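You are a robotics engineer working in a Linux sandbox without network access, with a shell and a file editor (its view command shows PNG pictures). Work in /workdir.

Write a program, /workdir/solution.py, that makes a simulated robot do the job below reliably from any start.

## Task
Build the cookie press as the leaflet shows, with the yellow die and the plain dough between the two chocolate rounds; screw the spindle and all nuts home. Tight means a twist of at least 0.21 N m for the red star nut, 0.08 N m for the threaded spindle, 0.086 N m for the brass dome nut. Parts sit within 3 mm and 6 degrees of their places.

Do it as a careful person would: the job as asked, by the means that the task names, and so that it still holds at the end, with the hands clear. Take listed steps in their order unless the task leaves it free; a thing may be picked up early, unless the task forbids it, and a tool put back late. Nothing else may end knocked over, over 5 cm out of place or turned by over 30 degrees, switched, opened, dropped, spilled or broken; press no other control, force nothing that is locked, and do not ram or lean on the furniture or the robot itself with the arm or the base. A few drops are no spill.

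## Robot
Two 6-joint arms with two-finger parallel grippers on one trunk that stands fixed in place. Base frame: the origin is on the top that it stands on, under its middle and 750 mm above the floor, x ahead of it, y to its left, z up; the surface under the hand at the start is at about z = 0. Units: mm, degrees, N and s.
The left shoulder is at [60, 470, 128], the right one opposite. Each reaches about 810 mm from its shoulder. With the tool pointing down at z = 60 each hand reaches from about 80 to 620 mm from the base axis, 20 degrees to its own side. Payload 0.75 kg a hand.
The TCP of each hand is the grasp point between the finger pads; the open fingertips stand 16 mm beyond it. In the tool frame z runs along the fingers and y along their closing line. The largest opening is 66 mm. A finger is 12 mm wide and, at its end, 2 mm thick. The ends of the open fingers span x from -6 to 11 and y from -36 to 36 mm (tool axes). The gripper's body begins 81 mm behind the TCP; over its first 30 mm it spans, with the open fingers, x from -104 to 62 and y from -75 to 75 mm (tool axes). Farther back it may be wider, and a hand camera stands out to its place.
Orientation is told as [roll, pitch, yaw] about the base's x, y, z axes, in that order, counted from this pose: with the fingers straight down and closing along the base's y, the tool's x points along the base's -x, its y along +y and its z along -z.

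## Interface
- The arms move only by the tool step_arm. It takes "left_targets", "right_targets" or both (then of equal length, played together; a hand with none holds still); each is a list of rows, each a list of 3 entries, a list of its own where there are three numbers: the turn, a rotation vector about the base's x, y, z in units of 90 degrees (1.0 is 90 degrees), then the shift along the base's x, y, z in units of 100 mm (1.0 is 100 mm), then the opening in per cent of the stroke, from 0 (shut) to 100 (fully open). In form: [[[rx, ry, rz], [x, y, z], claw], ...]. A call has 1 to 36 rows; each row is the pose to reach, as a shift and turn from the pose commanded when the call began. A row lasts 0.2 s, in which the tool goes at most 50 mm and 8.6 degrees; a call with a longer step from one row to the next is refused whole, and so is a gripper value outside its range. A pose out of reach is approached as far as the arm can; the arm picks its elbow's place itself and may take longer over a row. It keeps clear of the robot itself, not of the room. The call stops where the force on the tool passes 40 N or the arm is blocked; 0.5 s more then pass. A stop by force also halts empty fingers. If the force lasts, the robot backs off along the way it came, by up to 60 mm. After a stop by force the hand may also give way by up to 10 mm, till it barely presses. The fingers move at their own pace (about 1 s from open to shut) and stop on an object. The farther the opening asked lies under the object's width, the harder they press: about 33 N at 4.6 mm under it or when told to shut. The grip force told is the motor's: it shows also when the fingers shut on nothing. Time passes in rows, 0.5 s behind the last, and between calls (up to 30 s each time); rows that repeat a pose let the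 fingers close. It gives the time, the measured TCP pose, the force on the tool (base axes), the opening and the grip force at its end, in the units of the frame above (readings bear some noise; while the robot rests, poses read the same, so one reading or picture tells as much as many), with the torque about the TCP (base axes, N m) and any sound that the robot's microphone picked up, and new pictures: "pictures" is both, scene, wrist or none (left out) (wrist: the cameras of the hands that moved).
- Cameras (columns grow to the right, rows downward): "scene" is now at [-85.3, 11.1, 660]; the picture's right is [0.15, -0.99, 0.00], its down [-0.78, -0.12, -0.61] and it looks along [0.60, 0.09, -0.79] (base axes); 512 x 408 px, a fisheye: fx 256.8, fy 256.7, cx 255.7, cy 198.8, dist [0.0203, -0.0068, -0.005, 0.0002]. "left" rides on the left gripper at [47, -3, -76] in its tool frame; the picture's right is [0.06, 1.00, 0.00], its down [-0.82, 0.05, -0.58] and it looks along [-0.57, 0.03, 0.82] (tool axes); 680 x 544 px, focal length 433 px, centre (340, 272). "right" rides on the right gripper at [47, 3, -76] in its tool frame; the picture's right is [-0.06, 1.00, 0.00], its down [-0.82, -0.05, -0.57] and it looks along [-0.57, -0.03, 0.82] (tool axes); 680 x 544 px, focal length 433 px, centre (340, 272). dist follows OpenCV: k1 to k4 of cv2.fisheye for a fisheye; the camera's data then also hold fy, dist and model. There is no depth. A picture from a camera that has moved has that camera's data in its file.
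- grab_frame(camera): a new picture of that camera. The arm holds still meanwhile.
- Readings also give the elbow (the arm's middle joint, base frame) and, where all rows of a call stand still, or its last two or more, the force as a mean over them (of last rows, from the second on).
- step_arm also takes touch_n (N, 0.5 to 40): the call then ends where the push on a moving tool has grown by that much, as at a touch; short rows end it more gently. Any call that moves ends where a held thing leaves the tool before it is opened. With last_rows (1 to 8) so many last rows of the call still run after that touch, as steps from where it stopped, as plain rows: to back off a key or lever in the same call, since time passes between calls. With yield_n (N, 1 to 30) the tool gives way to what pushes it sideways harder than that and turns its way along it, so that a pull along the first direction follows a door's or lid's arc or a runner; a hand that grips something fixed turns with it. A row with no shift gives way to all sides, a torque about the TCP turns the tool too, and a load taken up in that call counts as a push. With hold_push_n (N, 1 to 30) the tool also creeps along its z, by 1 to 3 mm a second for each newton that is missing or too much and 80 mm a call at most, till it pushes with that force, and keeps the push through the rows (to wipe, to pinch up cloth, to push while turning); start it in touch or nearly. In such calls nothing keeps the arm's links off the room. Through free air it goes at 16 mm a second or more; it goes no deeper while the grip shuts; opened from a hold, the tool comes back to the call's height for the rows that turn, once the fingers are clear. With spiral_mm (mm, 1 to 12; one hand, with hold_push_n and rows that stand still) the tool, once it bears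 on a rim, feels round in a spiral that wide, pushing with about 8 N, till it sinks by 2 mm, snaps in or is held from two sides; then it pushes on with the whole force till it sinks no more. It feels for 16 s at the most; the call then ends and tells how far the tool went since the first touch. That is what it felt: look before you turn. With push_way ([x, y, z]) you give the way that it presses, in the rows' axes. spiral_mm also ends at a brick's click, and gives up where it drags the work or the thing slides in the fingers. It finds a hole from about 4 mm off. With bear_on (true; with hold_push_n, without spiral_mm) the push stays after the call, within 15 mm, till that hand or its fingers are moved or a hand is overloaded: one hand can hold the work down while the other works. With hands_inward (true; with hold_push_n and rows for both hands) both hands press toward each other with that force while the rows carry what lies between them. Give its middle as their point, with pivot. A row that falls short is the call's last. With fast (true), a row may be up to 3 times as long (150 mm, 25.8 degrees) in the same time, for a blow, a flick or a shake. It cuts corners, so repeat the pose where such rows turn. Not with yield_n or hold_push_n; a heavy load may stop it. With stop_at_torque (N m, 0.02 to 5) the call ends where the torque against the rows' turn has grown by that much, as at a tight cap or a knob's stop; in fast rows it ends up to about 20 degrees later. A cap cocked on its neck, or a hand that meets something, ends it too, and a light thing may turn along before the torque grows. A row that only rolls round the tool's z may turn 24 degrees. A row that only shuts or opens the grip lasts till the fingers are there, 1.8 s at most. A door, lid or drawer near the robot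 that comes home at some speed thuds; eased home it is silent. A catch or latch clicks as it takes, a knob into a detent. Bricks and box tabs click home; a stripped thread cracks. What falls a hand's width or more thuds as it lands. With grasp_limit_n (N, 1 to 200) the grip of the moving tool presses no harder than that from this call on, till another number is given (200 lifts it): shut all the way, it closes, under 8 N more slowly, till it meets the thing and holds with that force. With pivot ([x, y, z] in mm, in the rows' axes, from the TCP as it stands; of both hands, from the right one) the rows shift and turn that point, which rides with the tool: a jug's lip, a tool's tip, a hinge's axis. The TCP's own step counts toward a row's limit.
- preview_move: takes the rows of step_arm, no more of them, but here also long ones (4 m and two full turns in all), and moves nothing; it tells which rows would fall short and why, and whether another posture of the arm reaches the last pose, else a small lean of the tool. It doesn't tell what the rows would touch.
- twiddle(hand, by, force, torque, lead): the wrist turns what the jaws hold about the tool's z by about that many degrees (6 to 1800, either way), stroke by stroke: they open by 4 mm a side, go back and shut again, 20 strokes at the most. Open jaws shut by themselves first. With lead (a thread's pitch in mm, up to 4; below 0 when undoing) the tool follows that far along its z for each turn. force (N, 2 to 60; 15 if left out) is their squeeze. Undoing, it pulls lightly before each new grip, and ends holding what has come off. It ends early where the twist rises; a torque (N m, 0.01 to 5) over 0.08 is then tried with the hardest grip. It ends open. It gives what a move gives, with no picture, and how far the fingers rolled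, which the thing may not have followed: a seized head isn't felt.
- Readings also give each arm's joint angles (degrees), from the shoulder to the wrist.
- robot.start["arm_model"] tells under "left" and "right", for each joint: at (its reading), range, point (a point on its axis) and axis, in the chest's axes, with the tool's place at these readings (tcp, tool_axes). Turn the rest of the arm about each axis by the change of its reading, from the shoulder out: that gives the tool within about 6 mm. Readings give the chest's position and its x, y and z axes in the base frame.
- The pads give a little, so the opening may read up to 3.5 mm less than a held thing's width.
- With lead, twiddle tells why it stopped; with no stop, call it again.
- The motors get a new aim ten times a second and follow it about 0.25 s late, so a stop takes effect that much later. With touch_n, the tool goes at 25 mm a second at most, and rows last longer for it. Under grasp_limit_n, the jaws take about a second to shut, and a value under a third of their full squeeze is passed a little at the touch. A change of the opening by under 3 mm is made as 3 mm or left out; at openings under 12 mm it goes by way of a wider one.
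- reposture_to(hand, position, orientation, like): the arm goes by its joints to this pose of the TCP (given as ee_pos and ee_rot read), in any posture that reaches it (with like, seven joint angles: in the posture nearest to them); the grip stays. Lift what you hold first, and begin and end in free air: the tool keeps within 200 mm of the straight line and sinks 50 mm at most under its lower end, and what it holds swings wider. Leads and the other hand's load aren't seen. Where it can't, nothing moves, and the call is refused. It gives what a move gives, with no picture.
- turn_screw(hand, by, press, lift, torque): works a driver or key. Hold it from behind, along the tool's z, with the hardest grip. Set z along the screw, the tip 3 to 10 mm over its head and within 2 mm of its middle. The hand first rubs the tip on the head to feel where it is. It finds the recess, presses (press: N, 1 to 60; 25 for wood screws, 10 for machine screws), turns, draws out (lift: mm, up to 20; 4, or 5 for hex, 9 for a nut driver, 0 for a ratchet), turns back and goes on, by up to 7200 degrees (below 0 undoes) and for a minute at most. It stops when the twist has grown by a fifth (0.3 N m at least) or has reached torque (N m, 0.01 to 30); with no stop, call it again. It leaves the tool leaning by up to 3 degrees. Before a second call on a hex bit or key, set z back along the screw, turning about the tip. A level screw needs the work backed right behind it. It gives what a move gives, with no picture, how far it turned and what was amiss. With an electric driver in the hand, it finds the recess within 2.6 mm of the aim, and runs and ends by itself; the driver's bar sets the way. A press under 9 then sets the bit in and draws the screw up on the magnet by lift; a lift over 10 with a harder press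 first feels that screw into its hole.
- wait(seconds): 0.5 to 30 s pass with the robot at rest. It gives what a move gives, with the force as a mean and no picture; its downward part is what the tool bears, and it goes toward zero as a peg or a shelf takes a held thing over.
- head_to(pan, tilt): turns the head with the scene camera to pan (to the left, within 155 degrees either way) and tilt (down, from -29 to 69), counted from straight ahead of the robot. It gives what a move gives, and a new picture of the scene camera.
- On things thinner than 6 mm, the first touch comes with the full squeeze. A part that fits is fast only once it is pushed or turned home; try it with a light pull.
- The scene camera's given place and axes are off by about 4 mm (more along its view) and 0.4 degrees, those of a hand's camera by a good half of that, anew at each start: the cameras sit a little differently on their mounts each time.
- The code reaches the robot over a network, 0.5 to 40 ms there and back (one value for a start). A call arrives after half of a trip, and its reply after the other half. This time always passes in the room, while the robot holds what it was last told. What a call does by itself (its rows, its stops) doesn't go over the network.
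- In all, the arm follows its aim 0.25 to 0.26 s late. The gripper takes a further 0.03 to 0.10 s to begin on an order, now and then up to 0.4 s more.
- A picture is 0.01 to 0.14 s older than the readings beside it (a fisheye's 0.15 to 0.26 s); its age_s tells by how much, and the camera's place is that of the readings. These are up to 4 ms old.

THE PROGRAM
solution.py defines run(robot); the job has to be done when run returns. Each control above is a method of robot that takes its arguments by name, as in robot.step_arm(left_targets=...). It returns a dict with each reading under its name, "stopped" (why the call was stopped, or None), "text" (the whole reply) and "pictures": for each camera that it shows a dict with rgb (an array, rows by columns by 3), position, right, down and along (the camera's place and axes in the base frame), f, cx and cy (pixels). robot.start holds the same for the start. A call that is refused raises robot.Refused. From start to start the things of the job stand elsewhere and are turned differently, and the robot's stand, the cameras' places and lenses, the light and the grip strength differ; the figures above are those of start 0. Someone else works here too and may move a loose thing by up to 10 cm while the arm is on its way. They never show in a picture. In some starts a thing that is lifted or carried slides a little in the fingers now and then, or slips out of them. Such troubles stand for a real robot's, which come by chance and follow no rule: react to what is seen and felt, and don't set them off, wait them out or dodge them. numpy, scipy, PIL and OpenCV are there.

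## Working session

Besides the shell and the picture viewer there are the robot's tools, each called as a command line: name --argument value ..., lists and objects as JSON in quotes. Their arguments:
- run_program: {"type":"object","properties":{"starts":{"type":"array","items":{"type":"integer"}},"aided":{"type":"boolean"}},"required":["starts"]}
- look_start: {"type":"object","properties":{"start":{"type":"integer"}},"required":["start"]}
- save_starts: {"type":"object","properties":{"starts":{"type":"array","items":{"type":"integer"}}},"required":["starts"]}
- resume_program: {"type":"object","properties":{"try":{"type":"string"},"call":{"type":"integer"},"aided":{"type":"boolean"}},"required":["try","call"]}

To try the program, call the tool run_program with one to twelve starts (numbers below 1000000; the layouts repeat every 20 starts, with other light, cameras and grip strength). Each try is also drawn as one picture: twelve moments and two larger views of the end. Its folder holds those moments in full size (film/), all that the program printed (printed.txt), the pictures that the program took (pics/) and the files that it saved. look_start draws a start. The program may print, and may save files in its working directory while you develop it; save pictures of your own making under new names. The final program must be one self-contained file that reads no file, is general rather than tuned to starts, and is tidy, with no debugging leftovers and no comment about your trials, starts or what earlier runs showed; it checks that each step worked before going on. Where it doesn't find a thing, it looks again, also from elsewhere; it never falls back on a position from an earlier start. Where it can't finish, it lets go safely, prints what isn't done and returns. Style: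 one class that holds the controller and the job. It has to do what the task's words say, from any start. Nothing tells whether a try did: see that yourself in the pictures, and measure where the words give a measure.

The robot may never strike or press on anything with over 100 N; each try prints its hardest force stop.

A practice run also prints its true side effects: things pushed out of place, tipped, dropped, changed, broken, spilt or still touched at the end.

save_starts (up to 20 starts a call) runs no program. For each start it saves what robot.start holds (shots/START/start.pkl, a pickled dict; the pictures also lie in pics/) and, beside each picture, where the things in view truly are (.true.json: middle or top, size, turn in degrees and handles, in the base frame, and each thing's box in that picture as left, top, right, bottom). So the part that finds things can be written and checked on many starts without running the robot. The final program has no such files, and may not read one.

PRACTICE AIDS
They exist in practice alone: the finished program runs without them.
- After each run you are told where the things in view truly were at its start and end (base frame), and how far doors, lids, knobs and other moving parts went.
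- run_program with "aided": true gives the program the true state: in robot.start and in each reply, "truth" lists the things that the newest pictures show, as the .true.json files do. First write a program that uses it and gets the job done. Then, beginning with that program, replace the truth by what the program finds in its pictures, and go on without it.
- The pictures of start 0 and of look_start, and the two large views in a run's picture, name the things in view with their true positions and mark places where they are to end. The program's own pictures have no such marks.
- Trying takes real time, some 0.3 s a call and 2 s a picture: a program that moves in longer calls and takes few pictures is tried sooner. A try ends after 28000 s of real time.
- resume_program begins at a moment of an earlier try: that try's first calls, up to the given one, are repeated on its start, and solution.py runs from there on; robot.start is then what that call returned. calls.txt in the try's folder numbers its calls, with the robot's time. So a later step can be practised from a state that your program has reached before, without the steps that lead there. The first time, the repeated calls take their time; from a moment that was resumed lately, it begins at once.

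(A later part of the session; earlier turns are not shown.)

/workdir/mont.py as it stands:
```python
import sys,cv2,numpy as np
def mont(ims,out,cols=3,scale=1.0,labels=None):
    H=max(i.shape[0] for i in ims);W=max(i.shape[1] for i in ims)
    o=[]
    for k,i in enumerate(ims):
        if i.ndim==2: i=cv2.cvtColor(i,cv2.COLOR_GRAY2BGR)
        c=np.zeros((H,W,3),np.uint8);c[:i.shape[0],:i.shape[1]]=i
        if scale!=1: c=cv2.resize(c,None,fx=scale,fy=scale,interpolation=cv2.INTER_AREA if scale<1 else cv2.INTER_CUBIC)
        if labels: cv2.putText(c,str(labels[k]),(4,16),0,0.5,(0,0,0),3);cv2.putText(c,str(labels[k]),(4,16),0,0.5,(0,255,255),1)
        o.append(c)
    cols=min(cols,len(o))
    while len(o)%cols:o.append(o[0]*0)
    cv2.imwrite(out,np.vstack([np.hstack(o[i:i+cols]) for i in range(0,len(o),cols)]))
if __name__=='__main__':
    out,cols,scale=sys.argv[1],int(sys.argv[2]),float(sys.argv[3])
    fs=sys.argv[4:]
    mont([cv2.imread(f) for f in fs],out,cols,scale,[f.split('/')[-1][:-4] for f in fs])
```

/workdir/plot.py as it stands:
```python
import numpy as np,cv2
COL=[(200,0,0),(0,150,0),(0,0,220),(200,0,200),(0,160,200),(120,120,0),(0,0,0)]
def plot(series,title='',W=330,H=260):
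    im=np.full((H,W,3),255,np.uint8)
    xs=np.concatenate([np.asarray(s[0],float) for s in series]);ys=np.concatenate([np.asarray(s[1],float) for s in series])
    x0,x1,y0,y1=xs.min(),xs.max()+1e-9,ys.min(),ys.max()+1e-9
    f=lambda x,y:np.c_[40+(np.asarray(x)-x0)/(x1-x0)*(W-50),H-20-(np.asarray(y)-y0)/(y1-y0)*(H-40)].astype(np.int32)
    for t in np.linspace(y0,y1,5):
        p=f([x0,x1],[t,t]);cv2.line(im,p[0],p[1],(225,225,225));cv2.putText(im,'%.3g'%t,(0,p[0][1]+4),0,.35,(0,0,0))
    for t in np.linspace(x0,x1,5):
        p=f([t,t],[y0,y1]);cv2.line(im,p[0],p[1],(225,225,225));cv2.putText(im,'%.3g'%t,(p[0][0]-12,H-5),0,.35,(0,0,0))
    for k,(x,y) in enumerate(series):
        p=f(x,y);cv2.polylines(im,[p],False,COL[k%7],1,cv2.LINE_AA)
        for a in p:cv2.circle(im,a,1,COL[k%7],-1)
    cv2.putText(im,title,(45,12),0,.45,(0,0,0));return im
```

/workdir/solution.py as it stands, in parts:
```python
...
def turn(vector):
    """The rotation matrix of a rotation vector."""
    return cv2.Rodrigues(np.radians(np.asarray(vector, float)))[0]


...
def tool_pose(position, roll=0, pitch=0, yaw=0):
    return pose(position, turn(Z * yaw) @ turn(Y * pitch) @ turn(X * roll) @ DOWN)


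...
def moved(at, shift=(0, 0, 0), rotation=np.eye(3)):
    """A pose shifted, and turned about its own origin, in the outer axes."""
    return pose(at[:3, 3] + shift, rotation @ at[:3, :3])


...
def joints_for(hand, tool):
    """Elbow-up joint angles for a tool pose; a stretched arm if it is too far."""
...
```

run_program --starts '[1,2,4,5,7,8,9,14,15,16]' --aided true

```text
start 1: the program ran to its end; ended at 81 s after 62 calls; force stops 0; side effects: none; picture: runs/006_start1/film.png
truly, at the start (base frame, mm): cookie press base middle [418.0, 47.0, 101.0], turned -101.0 degrees; drip dish middle [317.0, -117.0, 18.0], turned -90.0 degrees; cradle plate middle [307.0, 366.0, 15.0], turned 85.0 degrees; brass die cup middle [468.0, -196.0, 25.0], turned 168.0 degrees; yellow flower die middle [317.0, -261.0, 15.0], turned -90.0 degrees; clear press barrel middle [473.0, -117.0, 50.0], turned -90.0 degrees; chocolate dough round middle [395.0, -189.0, 21.0], turned -90.0 degrees; plain dough round middle [376.0, -258.0, 21.0], turned 110.0 degrees; chocolate dough round middle [395.0, -333.0, 21.0], turned -90.0 degrees; white piston middle [473.0, -261.0, 23.0], turned -90.0 degrees; spacer tube middle [480.0, 400.0, 65.0], turned -90.0 degrees; spacer tube middle [480.0, 345.0, 65.0], turned -90.0 degrees; press bridge middle [393.0, 342.0, 20.0], turned -90.0 degrees; black hand grip middle [419.0, 484.0, 6.0], turned 83.0 degrees; red star nut middle [329.0, 219.0, 19.0], turned 54.0 degrees; red star nut middle [442.0, 365.0, 19.0], turned -87.0 degrees
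truly, at the end (base frame, mm): cookie press base middle [418.0, 47.0, 101.0], turned -101.0 degrees; drip dish middle [317.0, -117.0, 18.0], turned -90.0 degrees; cradle plate middle [307.0, 366.0, 15.0], turned 85.0 degrees; brass die cup middle [468.0, -196.0, 25.0], turned 168.0 degrees; yellow flower die middle [317.0, -261.0, 15.0], turned -90.0 degrees; clear press barrel middle [473.0, -117.0, 50.0], turned -90.0 degrees; chocolate dough round middle [395.0, -189.0, 21.0], turned -90.0 degrees; plain dough round middle [376.0, -258.0, 21.0], turned 110.0 degrees; chocolate dough round middle [395.0, -333.0, 21.0], turned -90.0 degrees; white piston middle [473.0, -261.0, 23.0], turned -90.0 degrees; spacer tube middle [480.0, 400.0, 65.0], turned -90.0 degrees; spacer tube middle [480.0, 345.0, 65.0], turned -90.0 degrees; red star nut middle [329.0, 219.0, 19.0], turned 54.0 degrees; threaded spindle middle [382.0, 225.0, 23.0], turned 115.0 degrees; brass dome nut middle [452.0, -341.0, 21.0], turned 154.0 degrees; blue bar die middle [317.0, -333.0, 15.0], turned -90.0 degrees

start 2: the program ran to its end; ended at 80 s after 62 calls; force stops 0; side effects: none; picture: runs/006_start2/film.png
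truly, at the start (base frame, mm): cookie press base middle [337.0, 51.0, 101.0], turned -12.0 degrees; drip dish middle [317.0, -117.0, 18.0], turned -90.0 degrees; cradle plate middle [292.0, 382.0, 15.0], turned 84.0 degrees; brass die cup middle [394.0, -91.0, 25.0], turned 92.0 degrees; yellow flower die middle [307.0, -260.0, 15.0], turned -168.0 degrees; clear press barrel middle [473.0, -117.0, 50.0], turned -90.0 degrees; chocolate dough round middle [395.0, -189.0, 21.0], turned -90.0 degrees; plain dough round middle [411.0, -279.0, 21.0], turned -113.0 degrees; chocolate dough round middle [395.0, -333.0, 21.0], turned -90.0 degrees; white piston middle [523.0, -210.0, 19.0], turned -64.0 degrees; spacer tube middle [480.0, 400.0, 65.0], turned -90.0 degrees; spacer tube middle [480.0, 345.0, 65.0], turned -90.0 degrees; press bridge middle [389.0, 393.0, 20.0], turned 79.0 degrees; black hand grip middle [462.0, 194.0, 16.0], turned 151.0 degrees; red star nut middle [310.0, 213.0, 19.0], turned -90.0 degrees; red star nut middle [470.0, 443.0, 11.0], turned 85.0 degrees
truly, at the end (base frame, mm): cookie press base middle [337.0, 51.0, 101.0], turned -12.0 degrees; drip dish middle [317.0, -117.0, 18.0], turned -90.0 degrees; cradle plate middle [292.0, 382.0, 15.0], turned 84.0 degrees; brass die cup middle [394.0, -91.0, 25.0], turned 92.0 degrees; clear press barrel middle [473.0, -117.0, 50.0], turned -90.0 degrees; chocolate dough round middle [395.0, -189.0, 21.0], turned -90.0 degrees; white piston middle [523.0, -210.0, 19.0], turned -64.0 degrees; spacer tube middle [480.0, 400.0, 65.0], turned -90.0 degrees; spacer tube middle [480.0, 345.0, 65.0], turned -90.0 degrees; press bridge middle [389.0, 393.0, 20.0], turned 79.0 degrees; black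 hand grip middle [462.0, 194.0, 16.0], turned 151.0 degrees; red star nut middle [310.0, 213.0, 19.0], turned -90.0 degrees; red star nut middle [470.0, 443.0, 11.0], turned 85.0 degrees; threaded spindle middle [446.0, 281.0, 23.0], turned 32.0 degrees; brass dome nut middle [442.0, -211.0, 21.0], turned -34.0 degrees; red star die middle [317.0, -189.0, 15.0], turned -90.0 degrees

start 4: the program ran to its end; ended at 82 s after 62 calls; force stops 0; side effects: none; picture: runs/006_start4/film.png
truly, at the start (base frame, mm): cookie press base middle [293.0, 198.0, 101.0], turned -179.0 degrees; drip dish middle [267.0, -17.0, 18.0], turned -90.0 degrees; cradle plate middle [265.0, 442.0, 15.0], turned -90.0 degrees; brass die cup middle [345.0, -17.0, 25.0], turned -90.0 degrees; yellow flower die middle [267.0, -161.0, 15.0], turned -90.0 degrees; clear press barrel middle [423.0, -17.0, 50.0], turned -90.0 degrees; chocolate dough round middle [345.0, -89.0, 21.0], turned -90.0 degrees; plain dough round middle [345.0, -161.0, 21.0], turned -90.0 degrees; chocolate dough round middle [345.0, -233.0, 21.0], turned -90.0 degrees; white piston middle [422.0, -204.0, 23.0], turned -179.0 degrees; spacer tube middle [430.0, 500.0, 65.0], turned -90.0 degrees; spacer tube middle [430.0, 445.0, 65.0], turned -90.0 degrees; press bridge middle [343.0, 442.0, 20.0], turned -90.0 degrees; black hand grip middle [420.0, 317.0, 16.0], turned -90.0 degrees; red star nut middle [351.0, 569.0, 9.0], turned -177.0 degrees; red star nut middle [438.0, 542.0, 11.0], turned -149.0 degrees
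truly, at the end (base frame, mm): cookie press base middle [293.0, 198.0, 101.0], turned -179.0 degrees; drip dish middle [267.0, -17.0, 18.0], turned -90.0 degrees; cradle plate middle [265.0, 442.0, 15.0], turned -90.0 degrees; brass die cup middle [345.0, -17.0, 25.0], turned -90.0 degrees; yellow flower die middle [267.0, -161.0, 15.0], turned -90.0 degrees; clear press barrel middle [423.0, -17.0, 50.0], turned -90.0 degrees; chocolate dough round middle [345.0, -89.0, 21.0], turned -90.0 degrees; plain dough round middle [345.0, -161.0, 21.0], turned -90.0 degrees; white piston middle [422.0, -204.0, 23.0], turned -179.0 degrees; spacer tube middle [430.0, 500.0, 65.0], turned -90.0 degrees; spacer tube middle [430.0, 445.0, 65.0], turned -90.0 degrees; press bridge middle [343.0, 442.0, 20.0], turned -90.0 degrees; black hand grip middle [420.0, 317.0, 16.0], turned -90.0 degrees; red star nut middle [351.0, 569.0, 9.0], turned -177.0 degrees; red star nut middle [438.0, 542.0, 11.0], turned -149.0 degrees; threaded spindle middle [357.0, 328.0, 22.0], turned 90.0 degrees

start 5: the program ran to its end; ended at 81 s after 62 calls; force stops 0; side effects: none; picture: runs/006_start5/film.png
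truly, at the start (base frame, mm): cookie press base middle [395.0, 142.0, 101.0], turned -91.0 degrees; drip dish middle [238.0, 9.0, 18.0], turned 180.0 degrees; cradle plate middle [242.0, 525.0, 14.0], turned 127.0 degrees; brass die cup middle [345.0, -17.0, 25.0], turned -90.0 degrees; yellow flower die middle [267.0, -161.0, 15.0], turned -90.0 degrees; clear press barrel middle [423.0, -17.0, 50.0], turned -90.0 degrees; chocolate dough round middle [345.0, -89.0, 21.0], turned -90.0 degrees; plain dough round middle [360.0, -152.0, 21.0], turned 89.0 degrees; chocolate dough round middle [354.0, -221.0, 21.0], turned 83.0 degrees; white piston middle [426.0, -112.0, 23.0], turned -83.0 degrees; spacer tube middle [430.0, 500.0, 65.0], turned -90.0 degrees; spacer tube middle [430.0, 445.0, 65.0], turned -90.0 degrees; press bridge middle [343.0, 442.0, 20.0], turned -90.0 degrees; black hand grip middle [420.0, 317.0, 16.0], turned -90.0 degrees; red star nut middle [258.0, 333.0, 19.0], turned -173.0 degrees; red star nut middle [320.0, 329.0, 19.0], turned 132.0 degrees
truly, at the end (base frame, mm): cookie press base middle [395.0, 142.0, 101.0], turned -91.0 degrees; drip dish middle [238.0, 9.0, 18.0], turned 180.0 degrees; cradle plate middle [242.0, 525.0, 14.0], turned 127.0 degrees; brass die cup middle [345.0, -17.0, 25.0], turned -90.0 degrees; yellow flower die middle [267.0, -161.0, 15.0], turned -90.0 degrees; clear press barrel middle [423.0, -17.0, 50.0], turned -90.0 degrees; chocolate dough round middle [345.0, -89.0, 21.0], turned -90.0 degrees; plain dough round middle [360.0, -152.0, 21.0], turned 89.0 degrees; chocolate dough round middle [354.0, -221.0, 21.0], turned 83.0 degrees; white piston middle [426.0, -112.0, 23.0], turned -83.0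 degrees; spacer tube middle [430.0, 500.0, 65.0], turned -90.0 degrees; spacer tube middle [430.0, 445.0, 65.0], turned -90.0 degrees; red star nut middle [258.0, 333.0, 19.0], turned -173.0 degrees; brass dome nut middle [407.0, -163.0, 21.0], turned 168.0 degrees; green tea towel middle [289.0, -409.0, 21.0], its own corners [[374.0, -512.0, 7.0], [255.0, -427.0, 1.0], [187.0, -326.0, 35.0], [401.0, -447.0, 18.0]], 19% lying open; red star die middle [267.0, -89.0, 15.0], turned -90.0 degrees

start 7: the program ran to its end; ended at 83 s after 62 calls; force stops 0; side effects: none; picture: runs/006_start7/film.png
truly, at the start (base frame, mm): cookie press base middle [266.0, 104.0, 101.0], turned 117.0 degrees; drip dish middle [250.0, -73.0, 18.0], turned -87.0 degrees; cradle plate middle [265.0, 392.0, 15.0], turned -90.0 degrees; brass die cup middle [328.0, -69.0, 25.0], turned -87.0 degrees; yellow flower die middle [257.0, -217.0, 15.0], turned -87.0 degrees; clear press barrel middle [410.0, -36.0, 50.0], turned 133.0 degrees; chocolate dough round middle [331.0, -141.0, 21.0], turned -87.0 degrees; plain dough round middle [335.0, -213.0, 21.0], turned -87.0 degrees; chocolate dough round middle [338.0, -285.0, 21.0], turned -87.0 degrees; white piston middle [425.0, -139.0, 23.0], turned 15.0 degrees; spacer tube middle [430.0, 450.0, 65.0], turned -90.0 degrees; spacer tube middle [430.0, 395.0, 65.0], turned -90.0 degrees; press bridge middle [343.0, 392.0, 20.0], turned -90.0 degrees; black hand grip middle [420.0, 267.0, 16.0], turned -90.0 degrees; red star nut middle [260.0, 263.0, 19.0], turned -90.0 degrees; red star nut middle [322.0, 263.0, 19.0], turned -90.0 degrees
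truly, at the end (base frame, mm): cookie press base middle [266.0, 104.0, 101.0], turned 117.0 degrees; drip dish middle [250.0, -73.0, 18.0], turned -87.0 degrees; cradle plate middle [265.0, 392.0, 15.0], turned -90.0 degrees; brass die cup middle [328.0, -69.0, 25.0], turned -87.0 degrees; yellow flower die middle [257.0, -217.0, 15.0], turned -87.0 degrees; clear press barrel middle [410.0, -36.0, 50.0], turned 133.0 degrees; chocolate dough round middle [331.0, -141.0, 21.0], turned -87.0 degrees; white piston middle [425.0, -139.0, 23.0], turned 15.0 degrees; spacer tube middle [430.0, 450.0, 65.0], turned -90.0 degrees; spacer tube middle [430.0, 395.0, 65.0], turned -90.0 degrees; press bridge middle [343.0, 392.0, 20.0], turned -90.0 degrees; black hand grip middle [420.0, 267.0, 16.0], turned -90.0 degrees; red star nut middle [260.0, 263.0, 19.0], turned -90.0 degrees; red star nut middle [322.0, 263.0, 19.0], turned -90.0 degrees; threaded spindle middle [430.0, 330.0, 53.0], turned -90.0 degrees; red star die middle [253.0, -145.0, 15.0], turned -87.0 degrees

start 8: the program ran to its end; ended at 82 s after 62 calls; force stops 0; side effects: none; picture: runs/006_start8/film.png
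truly, at the start (base frame, mm): cookie press base middle [357.0, -47.0, 101.0], turned -179.0 degrees; drip dish middle [304.0, -215.0, 18.0], turned -88.0 degrees; cradle plate middle [315.0, 242.0, 15.0], turned -90.0 degrees; brass die cup middle [382.0, -212.0, 25.0], turned -88.0 degrees; yellow flower die middle [309.0, -359.0, 15.0], turned -88.0 degrees; clear press barrel middle [460.0, -209.0, 50.0], turned -88.0 degrees; chocolate dough round middle [385.0, -284.0, 21.0], turned -88.0 degrees; plain dough round middle [387.0, -356.0, 21.0], turned -88.0 degrees; chocolate dough round middle [390.0, -428.0, 21.0], turned -88.0 degrees; white piston middle [446.0, -283.0, 23.0], turned 31.0 degrees; spacer tube middle [480.0, 300.0, 65.0], turned -90.0 degrees; spacer tube middle [480.0, 245.0, 65.0], turned -90.0 degrees; press bridge middle [393.0, 242.0, 20.0], turned -90.0 degrees; black hand grip middle [452.0, 111.0, 16.0], turned -11.0 degrees; red star nut middle [310.0, 113.0, 19.0], turned -90.0 degrees; red star nut middle [375.0, 96.0, 19.0], turned -22.0 degrees
truly, at the end (base frame, mm): cookie press base middle [357.0, -47.0, 101.0], turned -179.0 degrees; drip dish middle [304.0, -215.0, 18.0], turned -88.0 degrees; cradle plate middle [315.0, 242.0, 15.0], turned -90.0 degrees; brass die cup middle [382.0, -212.0, 25.0], turned -88.0 degrees; yellow flower die middle [309.0, -359.0, 15.0], turned -88.0 degrees; clear press barrel middle [460.0, -209.0, 50.0], turned -88.0 degrees; chocolate dough round middle [385.0, -284.0, 21.0], turned -88.0 degrees; plain dough round middle [387.0, -356.0, 21.0], turned -88.0 degrees; chocolate dough round middle [390.0, -428.0, 21.0], turned -88.0 degrees; white piston middle [446.0, -283.0,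 23.0], turned 31.0 degrees; spacer tube middle [480.0, 300.0, 65.0], turned -90.0 degrees; spacer tube middle [480.0, 245.0, 65.0], turned -90.0 degrees; press bridge middle [393.0, 242.0, 20.0], turned -90.0 degrees; black hand grip middle [452.0, 111.0, 16.0], turned -11.0 degrees; red star nut middle [310.0, 113.0, 19.0], turned -90.0 degrees; red star nut middle [375.0, 96.0, 19.0], turned -22.0 degrees

start 9: the program ran to its end; ended at 81 s after 62 calls; force stops 0; side effects: none; picture: runs/006_start9/film.png
truly, at the start (base frame, mm): cookie press base middle [355.0, 6.0, 101.0], turned 9.0 degrees; drip dish middle [314.0, -144.0, 18.0], turned -120.0 degrees; cradle plate middle [315.0, 292.0, 15.0], turned -90.0 degrees; brass die cup middle [395.0, -167.0, 25.0], turned -90.0 degrees; yellow flower die middle [317.0, -311.0, 15.0], turned -90.0 degrees; clear press barrel middle [478.0, -196.0, 50.0], turned 166.0 degrees; chocolate dough round middle [378.0, -241.0, 21.0], turned -117.0 degrees; plain dough round middle [395.0, -311.0, 21.0], turned -90.0 degrees; chocolate dough round middle [395.0, -383.0, 21.0], turned -90.0 degrees; white piston middle [518.0, -322.0, 20.0], turned -143.0 degrees; spacer tube middle [480.0, 350.0, 65.0], turned -90.0 degrees; spacer tube middle [480.0, 295.0, 65.0], turned -90.0 degrees; press bridge middle [393.0, 292.0, 20.0], turned -90.0 degrees; black hand grip middle [470.0, 167.0, 16.0], turned -90.0 degrees; red star nut middle [310.0, 163.0, 19.0], turned -90.0 degrees; red star nut middle [383.0, 175.0, 19.0], turned -34.0 degrees
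truly, at the end (base frame, mm): cookie press base middle [355.0, 6.0, 101.0], turned 9.0 degrees; drip dish middle [314.0, -144.0, 18.0], turned -120.0 degrees; cradle plate middle [315.0, 292.0, 15.0], turned -90.0 degrees; brass die cup middle [395.0, -167.0, 25.0], turned -90.0 degrees; yellow flower die middle [317.0, -311.0, 15.0], turned -90.0 degrees; clear press barrel middle [478.0, -196.0, 50.0], turned 166.0 degrees; chocolate dough round middle [378.0, -241.0, 21.0], turned -117.0 degrees; plain dough round middle [395.0, -311.0, 21.0], turned -90.0 degrees; chocolate dough round middle [395.0, -383.0, 21.0], turned -90.0 degrees; white piston middle [518.0, -322.0, 20.0], turned -143.0 degrees; spacer tube middle [480.0, 350.0, 65.0], turned -90.0 degrees; spacer tube middle [480.0, 295.0, 65.0], turned -90.0 degrees; press bridge middle [393.0, 292.0, 20.0], turned -90.0 degrees; black hand grip middle [470.0, 167.0, 16.0], turned -90.0 degrees; red star nut middle [310.0, 163.0, 19.0], turned -90.0 degrees; red star nut middle [383.0, 175.0, 19.0], turned -34.0 degrees

start 14: the program ran to its end; ended at 83 s after 62 calls; force stops 0; side effects: none; picture: runs/006_start14/film.png
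truly, at the start (base frame, mm): cookie press base middle [263.0, -20.0, 101.0], turned -169.0 degrees; drip dish middle [261.0, -168.0, 18.0], turned -90.0 degrees; cradle plate middle [249.0, 306.0, 15.0], turned 104.0 degrees; brass die cup middle [339.0, -168.0, 25.0], turned -90.0 degrees; yellow flower die middle [260.0, -312.0, 15.0], turned -90.0 degrees; clear press barrel middle [414.0, -215.0, 50.0], turned 41.0 degrees; chocolate dough round middle [328.0, -238.0, 21.0], turned -53.0 degrees; plain dough round middle [338.0, -312.0, 21.0], turned -90.0 degrees; chocolate dough round middle [322.0, -378.0, 21.0], turned -154.0 degrees; white piston middle [460.0, -374.0, 20.0], turned 48.0 degrees; spacer tube middle [430.0, 350.0, 65.0], turned -90.0 degrees; spacer tube middle [430.0, 295.0, 65.0], turned -90.0 degrees; press bridge middle [343.0, 292.0, 20.0], turned -90.0 degrees; black hand grip middle [396.0, 155.0, 16.0], turned 32.0 degrees; red star nut middle [260.0, 163.0, 19.0], turned -90.0 degrees; red star nut middle [311.0, 157.0, 19.0], turned -86.0 degrees
truly, at the end (base frame, mm): cookie press base middle [263.0, -20.0, 101.0], turned -169.0 degrees; drip dish middle [261.0, -168.0, 18.0], turned -90.0 degrees; cradle plate middle [249.0, 306.0, 15.0], turned 104.0 degrees; brass die cup middle [339.0, -168.0, 25.0], turned -90.0 degrees; yellow flower die middle [260.0, -312.0, 15.0], turned -90.0 degrees; clear press barrel middle [414.0, -215.0, 50.0], turned 41.0 degrees; chocolate dough round middle [328.0, -238.0, 21.0], turned -53.0 degrees; plain dough round middle [338.0, -312.0, 21.0], turned -90.0 degrees; chocolate dough round middle [322.0, -378.0, 21.0], turned -154.0 degrees; white piston middle [460.0, -374.0,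 20.0], turned 48.0 degrees; spacer tube middle [430.0, 350.0, 65.0], turned -90.0 degrees; spacer tube middle [430.0, 295.0, 65.0], turned -90.0 degrees; press bridge middle [343.0, 292.0, 20.0], turned -90.0 degrees; black hand grip middle [396.0, 155.0, 16.0], turned 32.0 degrees; red star nut middle [260.0, 163.0, 19.0], turned -90.0 degrees; red star nut middle [311.0, 157.0, 19.0], turned -86.0 degrees

start 15: the program ran to its end; ended at 82 s after 62 calls; force stops 0; side effects: none; picture: runs/006_start15/film.png
truly, at the start (base frame, mm): cookie press base middle [303.0, 105.0, 101.0], turned 163.0 degrees; drip dish middle [295.0, -60.0, 18.0], turned 42.0 degrees; cradle plate middle [293.0, 464.0, 15.0], turned -106.0 degrees; brass die cup middle [395.0, -67.0, 25.0], turned -90.0 degrees; yellow flower die middle [317.0, -211.0, 15.0], turned -90.0 degrees; clear press barrel middle [474.0, -94.0, 50.0], turned 179.0 degrees; chocolate dough round middle [395.0, -139.0, 21.0], turned -90.0 degrees; plain dough round middle [395.0, -211.0, 21.0], turned -90.0 degrees; chocolate dough round middle [395.0, -283.0, 21.0], turned -90.0 degrees; white piston middle [503.0, -200.0, 23.0], turned 49.0 degrees; spacer tube middle [480.0, 450.0, 65.0], turned -90.0 degrees; spacer tube middle [480.0, 395.0, 65.0], turned -90.0 degrees; press bridge middle [393.0, 392.0, 20.0], turned -90.0 degrees; black hand grip middle [472.0, 249.0, 16.0], turned -113.0 degrees; red star nut middle [324.0, 253.0, 19.0], turned -59.0 degrees; red star nut middle [400.0, 252.0, 19.0], turned -123.0 degrees
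truly, at the end (base frame, mm): cookie press base middle [303.0, 105.0, 101.0], turned 163.0 degrees; drip dish middle [295.0, -60.0, 18.0], turned 42.0 degrees; cradle plate middle [293.0, 464.0, 15.0], turned -106.0 degrees; brass die cup middle [395.0, -67.0, 25.0], turned -90.0 degrees; yellow flower die middle [317.0, -211.0, 15.0], turned -90.0 degrees; clear press barrel middle [474.0, -94.0, 50.0], turned 179.0 degrees; chocolate dough round middle [395.0, -139.0, 21.0], turned -90.0 degrees; plain dough round middle [395.0, -211.0, 21.0], turned -90.0 degrees; chocolate dough round middle [395.0, -283.0, 21.0], turned -90.0 degrees; white piston middle [503.0, -200.0, 23.0], turned 49.0 degrees; spacer tube middle [480.0, 450.0, 65.0], turned -90.0 degrees; spacer tube middle [480.0, 395.0, 65.0], turned -90.0 degrees; press bridge middle [393.0, 392.0, 20.0], turned -90.0 degrees; black hand grip middle [472.0, 249.0, 16.0], turned -113.0 degrees; red star nut middle [324.0, 253.0, 19.0], turned -59.0 degrees; red star nut middle [400.0, 252.0, 19.0], turned -123.0 degrees

start 16: the program ran to its end; ended at 83 s after 62 calls; force stops 0; side effects: none; picture: runs/006_start16/film.png
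truly, at the start (base frame, mm): cookie press base middle [347.0, 104.0, 101.0], turned 177.0 degrees; drip dish middle [317.0, -67.0, 18.0], turned -90.0 degrees; cradle plate middle [305.0, 392.0, 15.0], turned -93.0 degrees; brass die cup middle [395.0, -67.0, 25.0], turned -90.0 degrees; yellow flower die middle [317.0, -211.0, 15.0], turned -90.0 degrees; clear press barrel middle [473.0, -67.0, 50.0], turned -90.0 degrees; chocolate dough round middle [395.0, -139.0, 21.0], turned -90.0 degrees; plain dough round middle [395.0, -211.0, 21.0], turned -90.0 degrees; chocolate dough round middle [395.0, -283.0, 21.0], turned -90.0 degrees; white piston middle [491.0, -178.0, 23.0], turned 34.0 degrees; spacer tube middle [473.0, 442.0, 65.0], turned -93.0 degrees; spacer tube middle [470.0, 387.0, 65.0], turned -93.0 degrees; press bridge middle [383.0, 388.0, 20.0], turned -93.0 degrees; black hand grip middle [454.0, 259.0, 16.0], turned -93.0 degrees; red star nut middle [296.0, 241.0, 19.0], turned -31.0 degrees; red star nut middle [356.0, 260.0, 19.0], turned -93.0 degrees
truly, at the end (base frame, mm): cookie press base middle [347.0, 104.0, 101.0], turned 177.0 degrees; drip dish middle [317.0, -67.0, 18.0], turned -90.0 degrees; brass die cup middle [395.0, -67.0, 25.0], turned -90.0 degrees; yellow flower die middle [317.0, -211.0, 15.0], turned -90.0 degrees; clear press barrel middle [473.0, -67.0, 50.0], turned -90.0 degrees; chocolate dough round middle [395.0, -139.0, 21.0], turned -90.0 degrees; plain dough round middle [395.0, -211.0, 21.0], turned -90.0 degrees; chocolate dough round middle [395.0, -283.0, 21.0], turned -90.0 degrees; white piston middle [491.0, -178.0, 23.0], turned 34.0 degrees; spacer tube middle [473.0, 442.0, 65.0], turned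 -93.0 degrees; spacer tube middle [470.0, 387.0, 65.0], turned -93.0 degrees; black hand grip middle [454.0, 259.0, 16.0], turned -93.0 degrees; red star nut middle [296.0, 241.0, 19.0], turned -31.0 degrees; red star nut middle [356.0, 260.0, 19.0], turned -93.0 degrees; threaded spindle middle [456.0, 509.0, 12.0], turned 89.0 degrees; brass dome nut middle [471.0, -241.0, 21.0], turned 128.0 degrees
```

```bash
cd /workdir; ls runs; cat runs/*_start{2,4,7}/log.txt
```

```text
002_start7
003_start0
004_start0
005_start1
005_start19
005_start3
006_start1
006_start14
006_start15
006_start16
006_start2
006_start4
006_start5
006_start7
006_start8
006_start9
[37 62s] settle 0 [ 0.3 -0.4 -0.2  0.  -0.   0.3] [ 0.14  0.37  0.45  0.08 -0.1  -0.12]
[38 63s] settle 1 [-0.2   0.7   1.5   0.21  0.21  0.15] [ 0.13  0.41  0.07  0.06  0.1  -0.12]
[39 64s] settle 2 [0.2  0.6  2.   0.35 0.21 0.17] [ 0.05  0.3   0.12  0.08 -0.1  -0.12]
[40 64s] settle 3 [-0.5  -0.2   2.5   0.21  0.35 -0.23] [ 0.11  0.25  0.06 -0.04  0.02  0.12]
[41 65s] settle 4 [-0.1  -0.6   2.6   0.14  0.28 -0.25] [0.08 0.22 0.07 0.08 0.1  0.12]
[42 66s] settle 5 [ 0.1   0.8   2.5   0.49  0.21 -0.21] [ 0.09  0.26  0.08  0.07 -0.1   0.12]
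[43 67s] settle 0 [ 2.6   1.1   1.8   0.49  0.07 -0.23] [-0.22  0.39  0.21  0.08 -0.1  -0.12]
[44 67s] settle 1 [ 0.   -0.9   1.8  -0.28  0.    0.16] [-0.19  0.39  0.15 -0.01  0.1  -0.12]
[45 68s] settle 2 [-0.1   0.4   0.8   0.28 -0.14  0.22] [-0.12  0.3  -0.45 -0.08 -0.03 -0.12]
[46 69s] settle 3 [ 0.1  -0.2   0.7   0.14 -0.42  0.07] [ 0.    0.26 -0.38 -0.08 -0.1  -0.  ]
[47 69s] settle 4 [-0.4  -0.3   0.5   0.07 -0.21 -0.02] [ 0.22  0.3  -0.41 -0.08  0.1   0.12]
[48 70s] settle 5 [-0.4  -0.1   0.5   0.21 -0.21  0.  ] [ 0.22  0.25 -0.34 -0.08  0.05  0.12]
[49 71s] settle 0 [-1.9   0.3   1.6   0.63  0.35  0.02] [ 0.22 -0.45 -0.25  0.08 -0.1   0.12]
[50 72s] settle 1 [-0.3  -0.5  -1.   -0.14  0.   -0.02] [ 0.2  -0.34 -0.29  0.08  0.1  -0.12]
[51 72s] settle 2 [-0.2  -0.6  -1.2  -0.14  0.   -0.02] [ 0.18 -0.35 -0.23  0.08  0.1  -0.12]
[52 73s] settle 3 [-0.2  -0.5  -2.4  -0.35  0.07 -0.04] [ 0.17 -0.16 -0.25  0.08  0.1  -0.12]
[53 74s] settle 4 [ 0.8   1.4  -2.3   0.14 -0.28 -0.12] [ 0.21 -0.12 -0.25 -0.08 -0.1   0.12]
[54 75s] settle 5 [ 0.5  -0.1  -2.8  -0.28 -0.14 -0.05] [ 0.17 -0.12 -0.2  -0.08 -0.1   0.12]
[55 75s] down [-0.2   1.1  -1.9  -0.14  0.14  0.1 ] [ 0.14  0.45  0.37  0.08 -0.1  -0.04]
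[56 76s] down [0.   0.6  0.3  0.07 0.07 0.02] [ 0.12  0.45  0.31  0.08 -0.08 -0.12]
[57 77s] down [ 0.1 -0.1 -0.1  0.   0.   0. ] [ 0.14  0.44  0.45  0.02 -0.1   0.12]
[58 77s] down [ 0.1   0.2   0.2  -0.07  0.07 -0.1 ] [ 0.12  0.45  0.35 -0.06 -0.02  0.12]
[59 78s] down [ 0.2   0.5   0.9  -0.07  0.07 -0.1 ] [ 0.11  0.45  0.11 -0.08  0.1   0.12]
[60 79s] down [-0.1  -0.3   1.3   0.14  0.28 -0.05] [ 0.    0.28  0.07  0.08 -0.01  0.01]
[61 80s] down [ 0.4   0.1   1.    0.28  0.14 -0.05] [-0.    0.21  0.37 -0.01 -0.07  0.12]
[62 80s] down [ 0.8   1.2   1.5   0.42  0.14 -0.03] [-0.22  0.25  0.13  0.08 -0.1  -0.12]
[37 63s] settle 0 [ 1.7  -1.2   0.2  -0.07  0.07 -0.5 ] [-0.22 -0.45  0.45  0.08  0.03  0.12]
[38 64s] settle 1 [ 0.2   0.4   2.5   0.21  0.07 -0.17] [-0.22 -0.45  0.04  0.08  0.1   0.12]
[39 65s] settle 2 [-0.2   1.2   2.6   0.35  0.07  0.35] [-0.19 -0.45 -0.45 -0.02  0.1  -0.12]
[40 65s] settle 3 [-0.    1.1   2.4   0.21 -0.21  0.5 ] [-0.07 -0.45 -0.45 -0.08  0.1  -0.12]
[41 66s] settle 4 [-0.3  -0.1  -0.1  -0.14 -0.14  0.07] [-0.03 -0.36 -0.45  0.08  0.1  -0.12]
[42 67s] settle 5 [-0.3  -0.6  -0.7  -0.14 -0.14  0.07] [-0.04 -0.44 -0.24  0.08  0.01 -0.12]
[43 68s] settle 0 [-0.4  -0.1  -2.2  -0.21 -0.21  0.15] [-0.04  0.45  0.45 -0.08 -0.1  -0.03]
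[44 68s] settle 1 [-0.2  -0.3  -0.1   0.07 -0.21 -0.22] [-0.07  0.34  0.45  0.08 -0.1   0.05]
[45 69s] settle 2 [ 0.    1.6   1.1   0.64 -0.35 -0.17] [-0.03  0.29  0.33  0.05 -0.1   0.12]
[46 70s] settle 3 [ 0.2   1.2   1.3   0.49 -0.35 -0.18] [-0.06  0.31  0.26  0.08 -0.1   0.12]
[47 71s] settle 4 [-1.   -1.1   1.4  -0.21 -0.21 -0.05] [ 0.04  0.28  0.2  -0.06  0.1   0.12]
[48 71s] settle 5 [-1.4  -0.7   2.4  -0.    0.14  0.02] [0.22 0.21 0.09 0.01 0.1  0.12]
[49 73s] settle 0 [-0.4   1.3   2.8   0.77 -0.08 -0.02] [ 0.22 -0.45 -0.45  0.08 -0.1   0.12]
[50 73s] settle 1 [ 0.5  -0.9  -1.7  -0.63  0.08  0.33] [ 0.03 -0.23 -0.43  0.08  0.1  -0.12]
[51 74s] settle 2 [ 0.2   0.3  -1.7  -0.28  0.14  0.38] [ 0.04 -0.23 -0.4  -0.08  0.   -0.12]
[52 75s] settle 3 [-0.1   0.7  -1.9  -0.14  0.28 -0.08] [ 0.05  0.45 -0.4  -0.02 -0.1  -0.01]
[53 76s] settle 4 [-0.1  -0.2  -0.1   0.14  0.14 -0.07] [ 0.08  0.34 -0.23  0.04 -0.1   0.12]
[54 76s] settle 5 [ 0.1  -0.3  -0.2   0.14  0.14 -0.07] [ 0.04  0.33 -0.2   0.08  0.1   0.12]
[55 77s] down [ 0.3   0.5   0.9   0.14  0.14 -0.17] [ 0.04  0.41  0.19 -0.08  0.08  0.12]
[56 78s] down [ 0.4   0.7  -0.3   0.28  0.14 -0.15] [ 0.01  0.33  0.45 -0.08 -0.1   0.12]
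[57 78s] down [ 0.4  -0.6  -0.5  -0.21  0.07 -0.02] [ 0.05  0.33  0.45 -0.08 -0.03  0.12]
[58 79s] down [-0.4  -0.7   0.2  -0.28  0.42 -0.08] [-0.01  0.45  0.27  0.08  0.1   0.07]
[59 80s] down [ 0.7   0.2   0.8   0.14 -0.    0.12] [-0.22  0.38  0.39  0.08  0.06 -0.12]
[60 81s] down [-0.7  -0.2   1.3   0.14 -0.14  0.2 ] [-0.06  0.17  0.45 -0.04 -0.08 -0.12]
[61 81s] down [-0.8   0.6   0.4   0.28 -0.14  0.22] [-0.04  0.19  0.37  0.08 -0.1  -0.12]
[62 82s] down [ 1.5  -0.1   2.4   0.01 -0.7  -0.18] [-0.06  0.14  0.08 -0.08  0.1   0.07]
[37 64s] settle 0 [ 1.2   0.7  -1.2  -0.21  0.07 -0.02] [-0.22  0.45  0.26  0.08 -0.04 -0.12]
[38 65s] settle 1 [ 0.8  -0.5   1.4  -0.14  0.   -0.12] [-0.22  0.34  0.18  0.05  0.07 -0.12]
[39 66s] settle 2 [-0.3  -0.6   1.2   0.28 -0.14 -0.18] [-0.12  0.02 -0.26 -0.08 -0.03  0.12]
[40 66s] settle 3 [-0.6   0.4   0.8   0.56 -0.14  0.05] [-0.09  0.02 -0.16  0.08 -0.1   0.12]
[41 67s] settle 4 [-0.1  -1.7   1.3  -0.07 -0.35 -0.05] [-0.05 -0.45  0.45 -0.07  0.1  -0.04]
[42 68s] settle 5 [ 0.3  -0.8   1.1   0.   -0.42 -0.05] [-0.06 -0.45  0.45 -0.08  0.1   0.12]
[43 69s] settle 0 [ 0.6   0.8  -0.4   0.   -0.14 -0.12] [-0.21  0.45  0.33 -0.08 -0.1   0.04]
[44 70s] settle 1 [-0.4   0.1   1.   -0.21  0.07 -0.12] [-0.17  0.45  0.09 -0.04  0.1   0.12]
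[45 70s] settle 2 [-0.4   1.3   1.2   0.21  0.07 -0.07] [-0.17  0.45 -0.45  0.08  0.1   0.12]
[46 71s] settle 3 [ 0.2  -1.2   0.4  -0.28 -0.14  0.05] [-0.19  0.31 -0.37 -0.01  0.1   0.04]
[47 72s] settle 4 [-0.4  -0.4  -0.7  -0.07 -0.07  0.08] [-0.13  0.35 -0.19 -0.08  0.02 -0.12]
[48 72s] settle 5 [ 0.3   0.2  -0.7   0.21 -0.21  0.1 ] [-0.18  0.29 -0.09  0.07 -0.1  -0.12]
[49 73s] settle 0 [-2.    0.6   0.5   0.28 -0.14  0.12] [ 0.22 -0.45  0.45 -0.08 -0.1   0.12]
[50 74s] settle 1 [-0.3  -0.1  -0.3  -0.14  0.   -0.12] [ 0.22 -0.37  0.4  -0.08  0.04  0.12]
[51 75s] settle 2 [ 1.   -0.3  -0.2  -0.07  0.07  0.  ] [-0.04 -0.42  0.44  0.08  0.06 -0.12]
[52 76s] settle 3 [ 1.9   0.   -0.6  -0.14 -0.14  0.07] [-0.22 -0.31  0.39 -0.04  0.09 -0.12]
[53 76s] settle 4 [ 1.7   0.1  -0.6  -0.14  0.   -0.02] [-0.22 -0.28  0.34 -0.04 -0.1  -0.12]
[54 77s] settle 5 [ 0.4   0.2  -0.8  -0.14  0.   -0.02] [-0.22 -0.29  0.4   0.08 -0.1  -0.12]
[55 78s] down [-1.2  -0.3  -1.5  -0.42  0.14 -0.04] [-0.03 -0.27  0.45 -0.08 -0.1   0.12]
[56 79s] down [-1.3   0.1   0.3  -0.21  0.07  0.08] [ 0.01  0.45  0.23  0.08  0.1  -0.12]
[57 80s] down [-1.3   0.6   0.1  -0.07  0.07  0.1 ] [0.22 0.45 0.28 0.08 0.04 0.12]
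[58 80s] down [ 0.4   0.4   1.3   0.07 -0.49  0.25] [ 0.22  0.39  0.31 -0.08 -0.04  0.12]
[59 81s] down [-0.1   0.6   0.8   0.07 -0.21  0.18] [ 0.22  0.4   0.31 -0.08 -0.08  0.08]
[60 82s] down [ 0.3   0.3   1.3   0.14 -0.   -0.08] [ 0.17  0.26  0.37 -0.06 -0.1   0.12]
[61 82s] down [ 0.1   0.6   0.8   0.21  0.07 -0.17] [ 0.17  0.23  0.35 -0.08 -0.1   0.12]
[62 83s] down [ 0.3   1.    2.2   0.14  0.28 -0.05] [ 0.03  0.24 -0.    0.08  0.1  -0.05]
```

```bash
cd /workdir && cat > dv.py <<'E'
import sys,glob,pickle,os,time
sys.path.insert(0,'/workdir')
from mont import mont
from plot import plot
for _f in sorted(glob.glob('/workdir/src/*.py'))[:0]: pass
exec(compile(''.join(open(f).read() for f in sorted(glob.glob('/workdir/src/*.py'))),'/workdir/solution.py','exec'))
np.set_printoptions(suppress=True,precision=2,linewidth=200)
dbg=print
def load(run):
    return pickle.load(open(glob.glob(f'/workdir/runs/{run}/log.pkl')[0],'rb'))
def full(r):
    r=dict(r)
    if r.get('pictures'): r['pictures']={k:dict(v,rgb=cv2.imdecode(np.frombuffer(v['rgb'],'u1'),1)) for k,v in r['pictures'].items()}
    return r
E
cat > /tmp/a.py <<'E'
from dv import *
D=[];ims=[]
for n in(1,2,4,5,7,8,9,14,15,16):
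    log=load(f'006_start{n}');h='left' if 'left_targets' in log[-1][1] else 'right'
    rd=lambda r:tool_pose(r[h+'_ee_pos'],*r[h+'_ee_rot'])
    C=tool_pose(np.array(log[0][2][h+'_ee_pos'])+[0,0,0]);cs=[];ms=[]
    for k,(nm,a,r) in enumerate(log):
        if h+'_targets' in a:
            w=a[h+'_targets'][-1];C=moved(C,100*np.array(w[1]),turn(90*np.array(w[0])))
        if k>=37: cs.append(joints_for(h,C));ms.append(joints_for(h,rd(r)))
    cs,ms=np.array(cs),np.array(ms)
    for k in range(1,len(cs)):
        if k not in(6,12): D.append(np.r_[cs[k]-cs[k-1],ms[k]-ms[k-1]])
    if n in(2,):
        for k in range(1,len(cs)): print(cs[k]-cs[k-1],ms[k]-ms[k-1],np.array(log[37+k][2][h+'_joint angles'])[[0,1,3,4,5,6]], log[37+k][2]['time_s'])
D=np.array(D)
for j in range(6):
    im=plot([([x],[y]) for x,y in zip(D[:,j],D[:,6+j])],str(j),500,400);ims.append(im)
    m=abs(D[:,j])<.03;print(j,m.sum(),D[m,6+j].std())
mont(ims,'v/a.png',3)
E
PYTHONPATH=/workdir python /tmp/a.py
```

```text
Traceback (most recent call last):
  File "/tmp/a.py", line 1, in <module>
    from dv import *
  File "/workdir/dv.py", line 3, in <module>
    from mont import mont
  File "/workdir/mont.py", line 1, in <module>
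    import sys,cv2,numpy as np
ModuleNotFoundError: No module named 'cv2'
```

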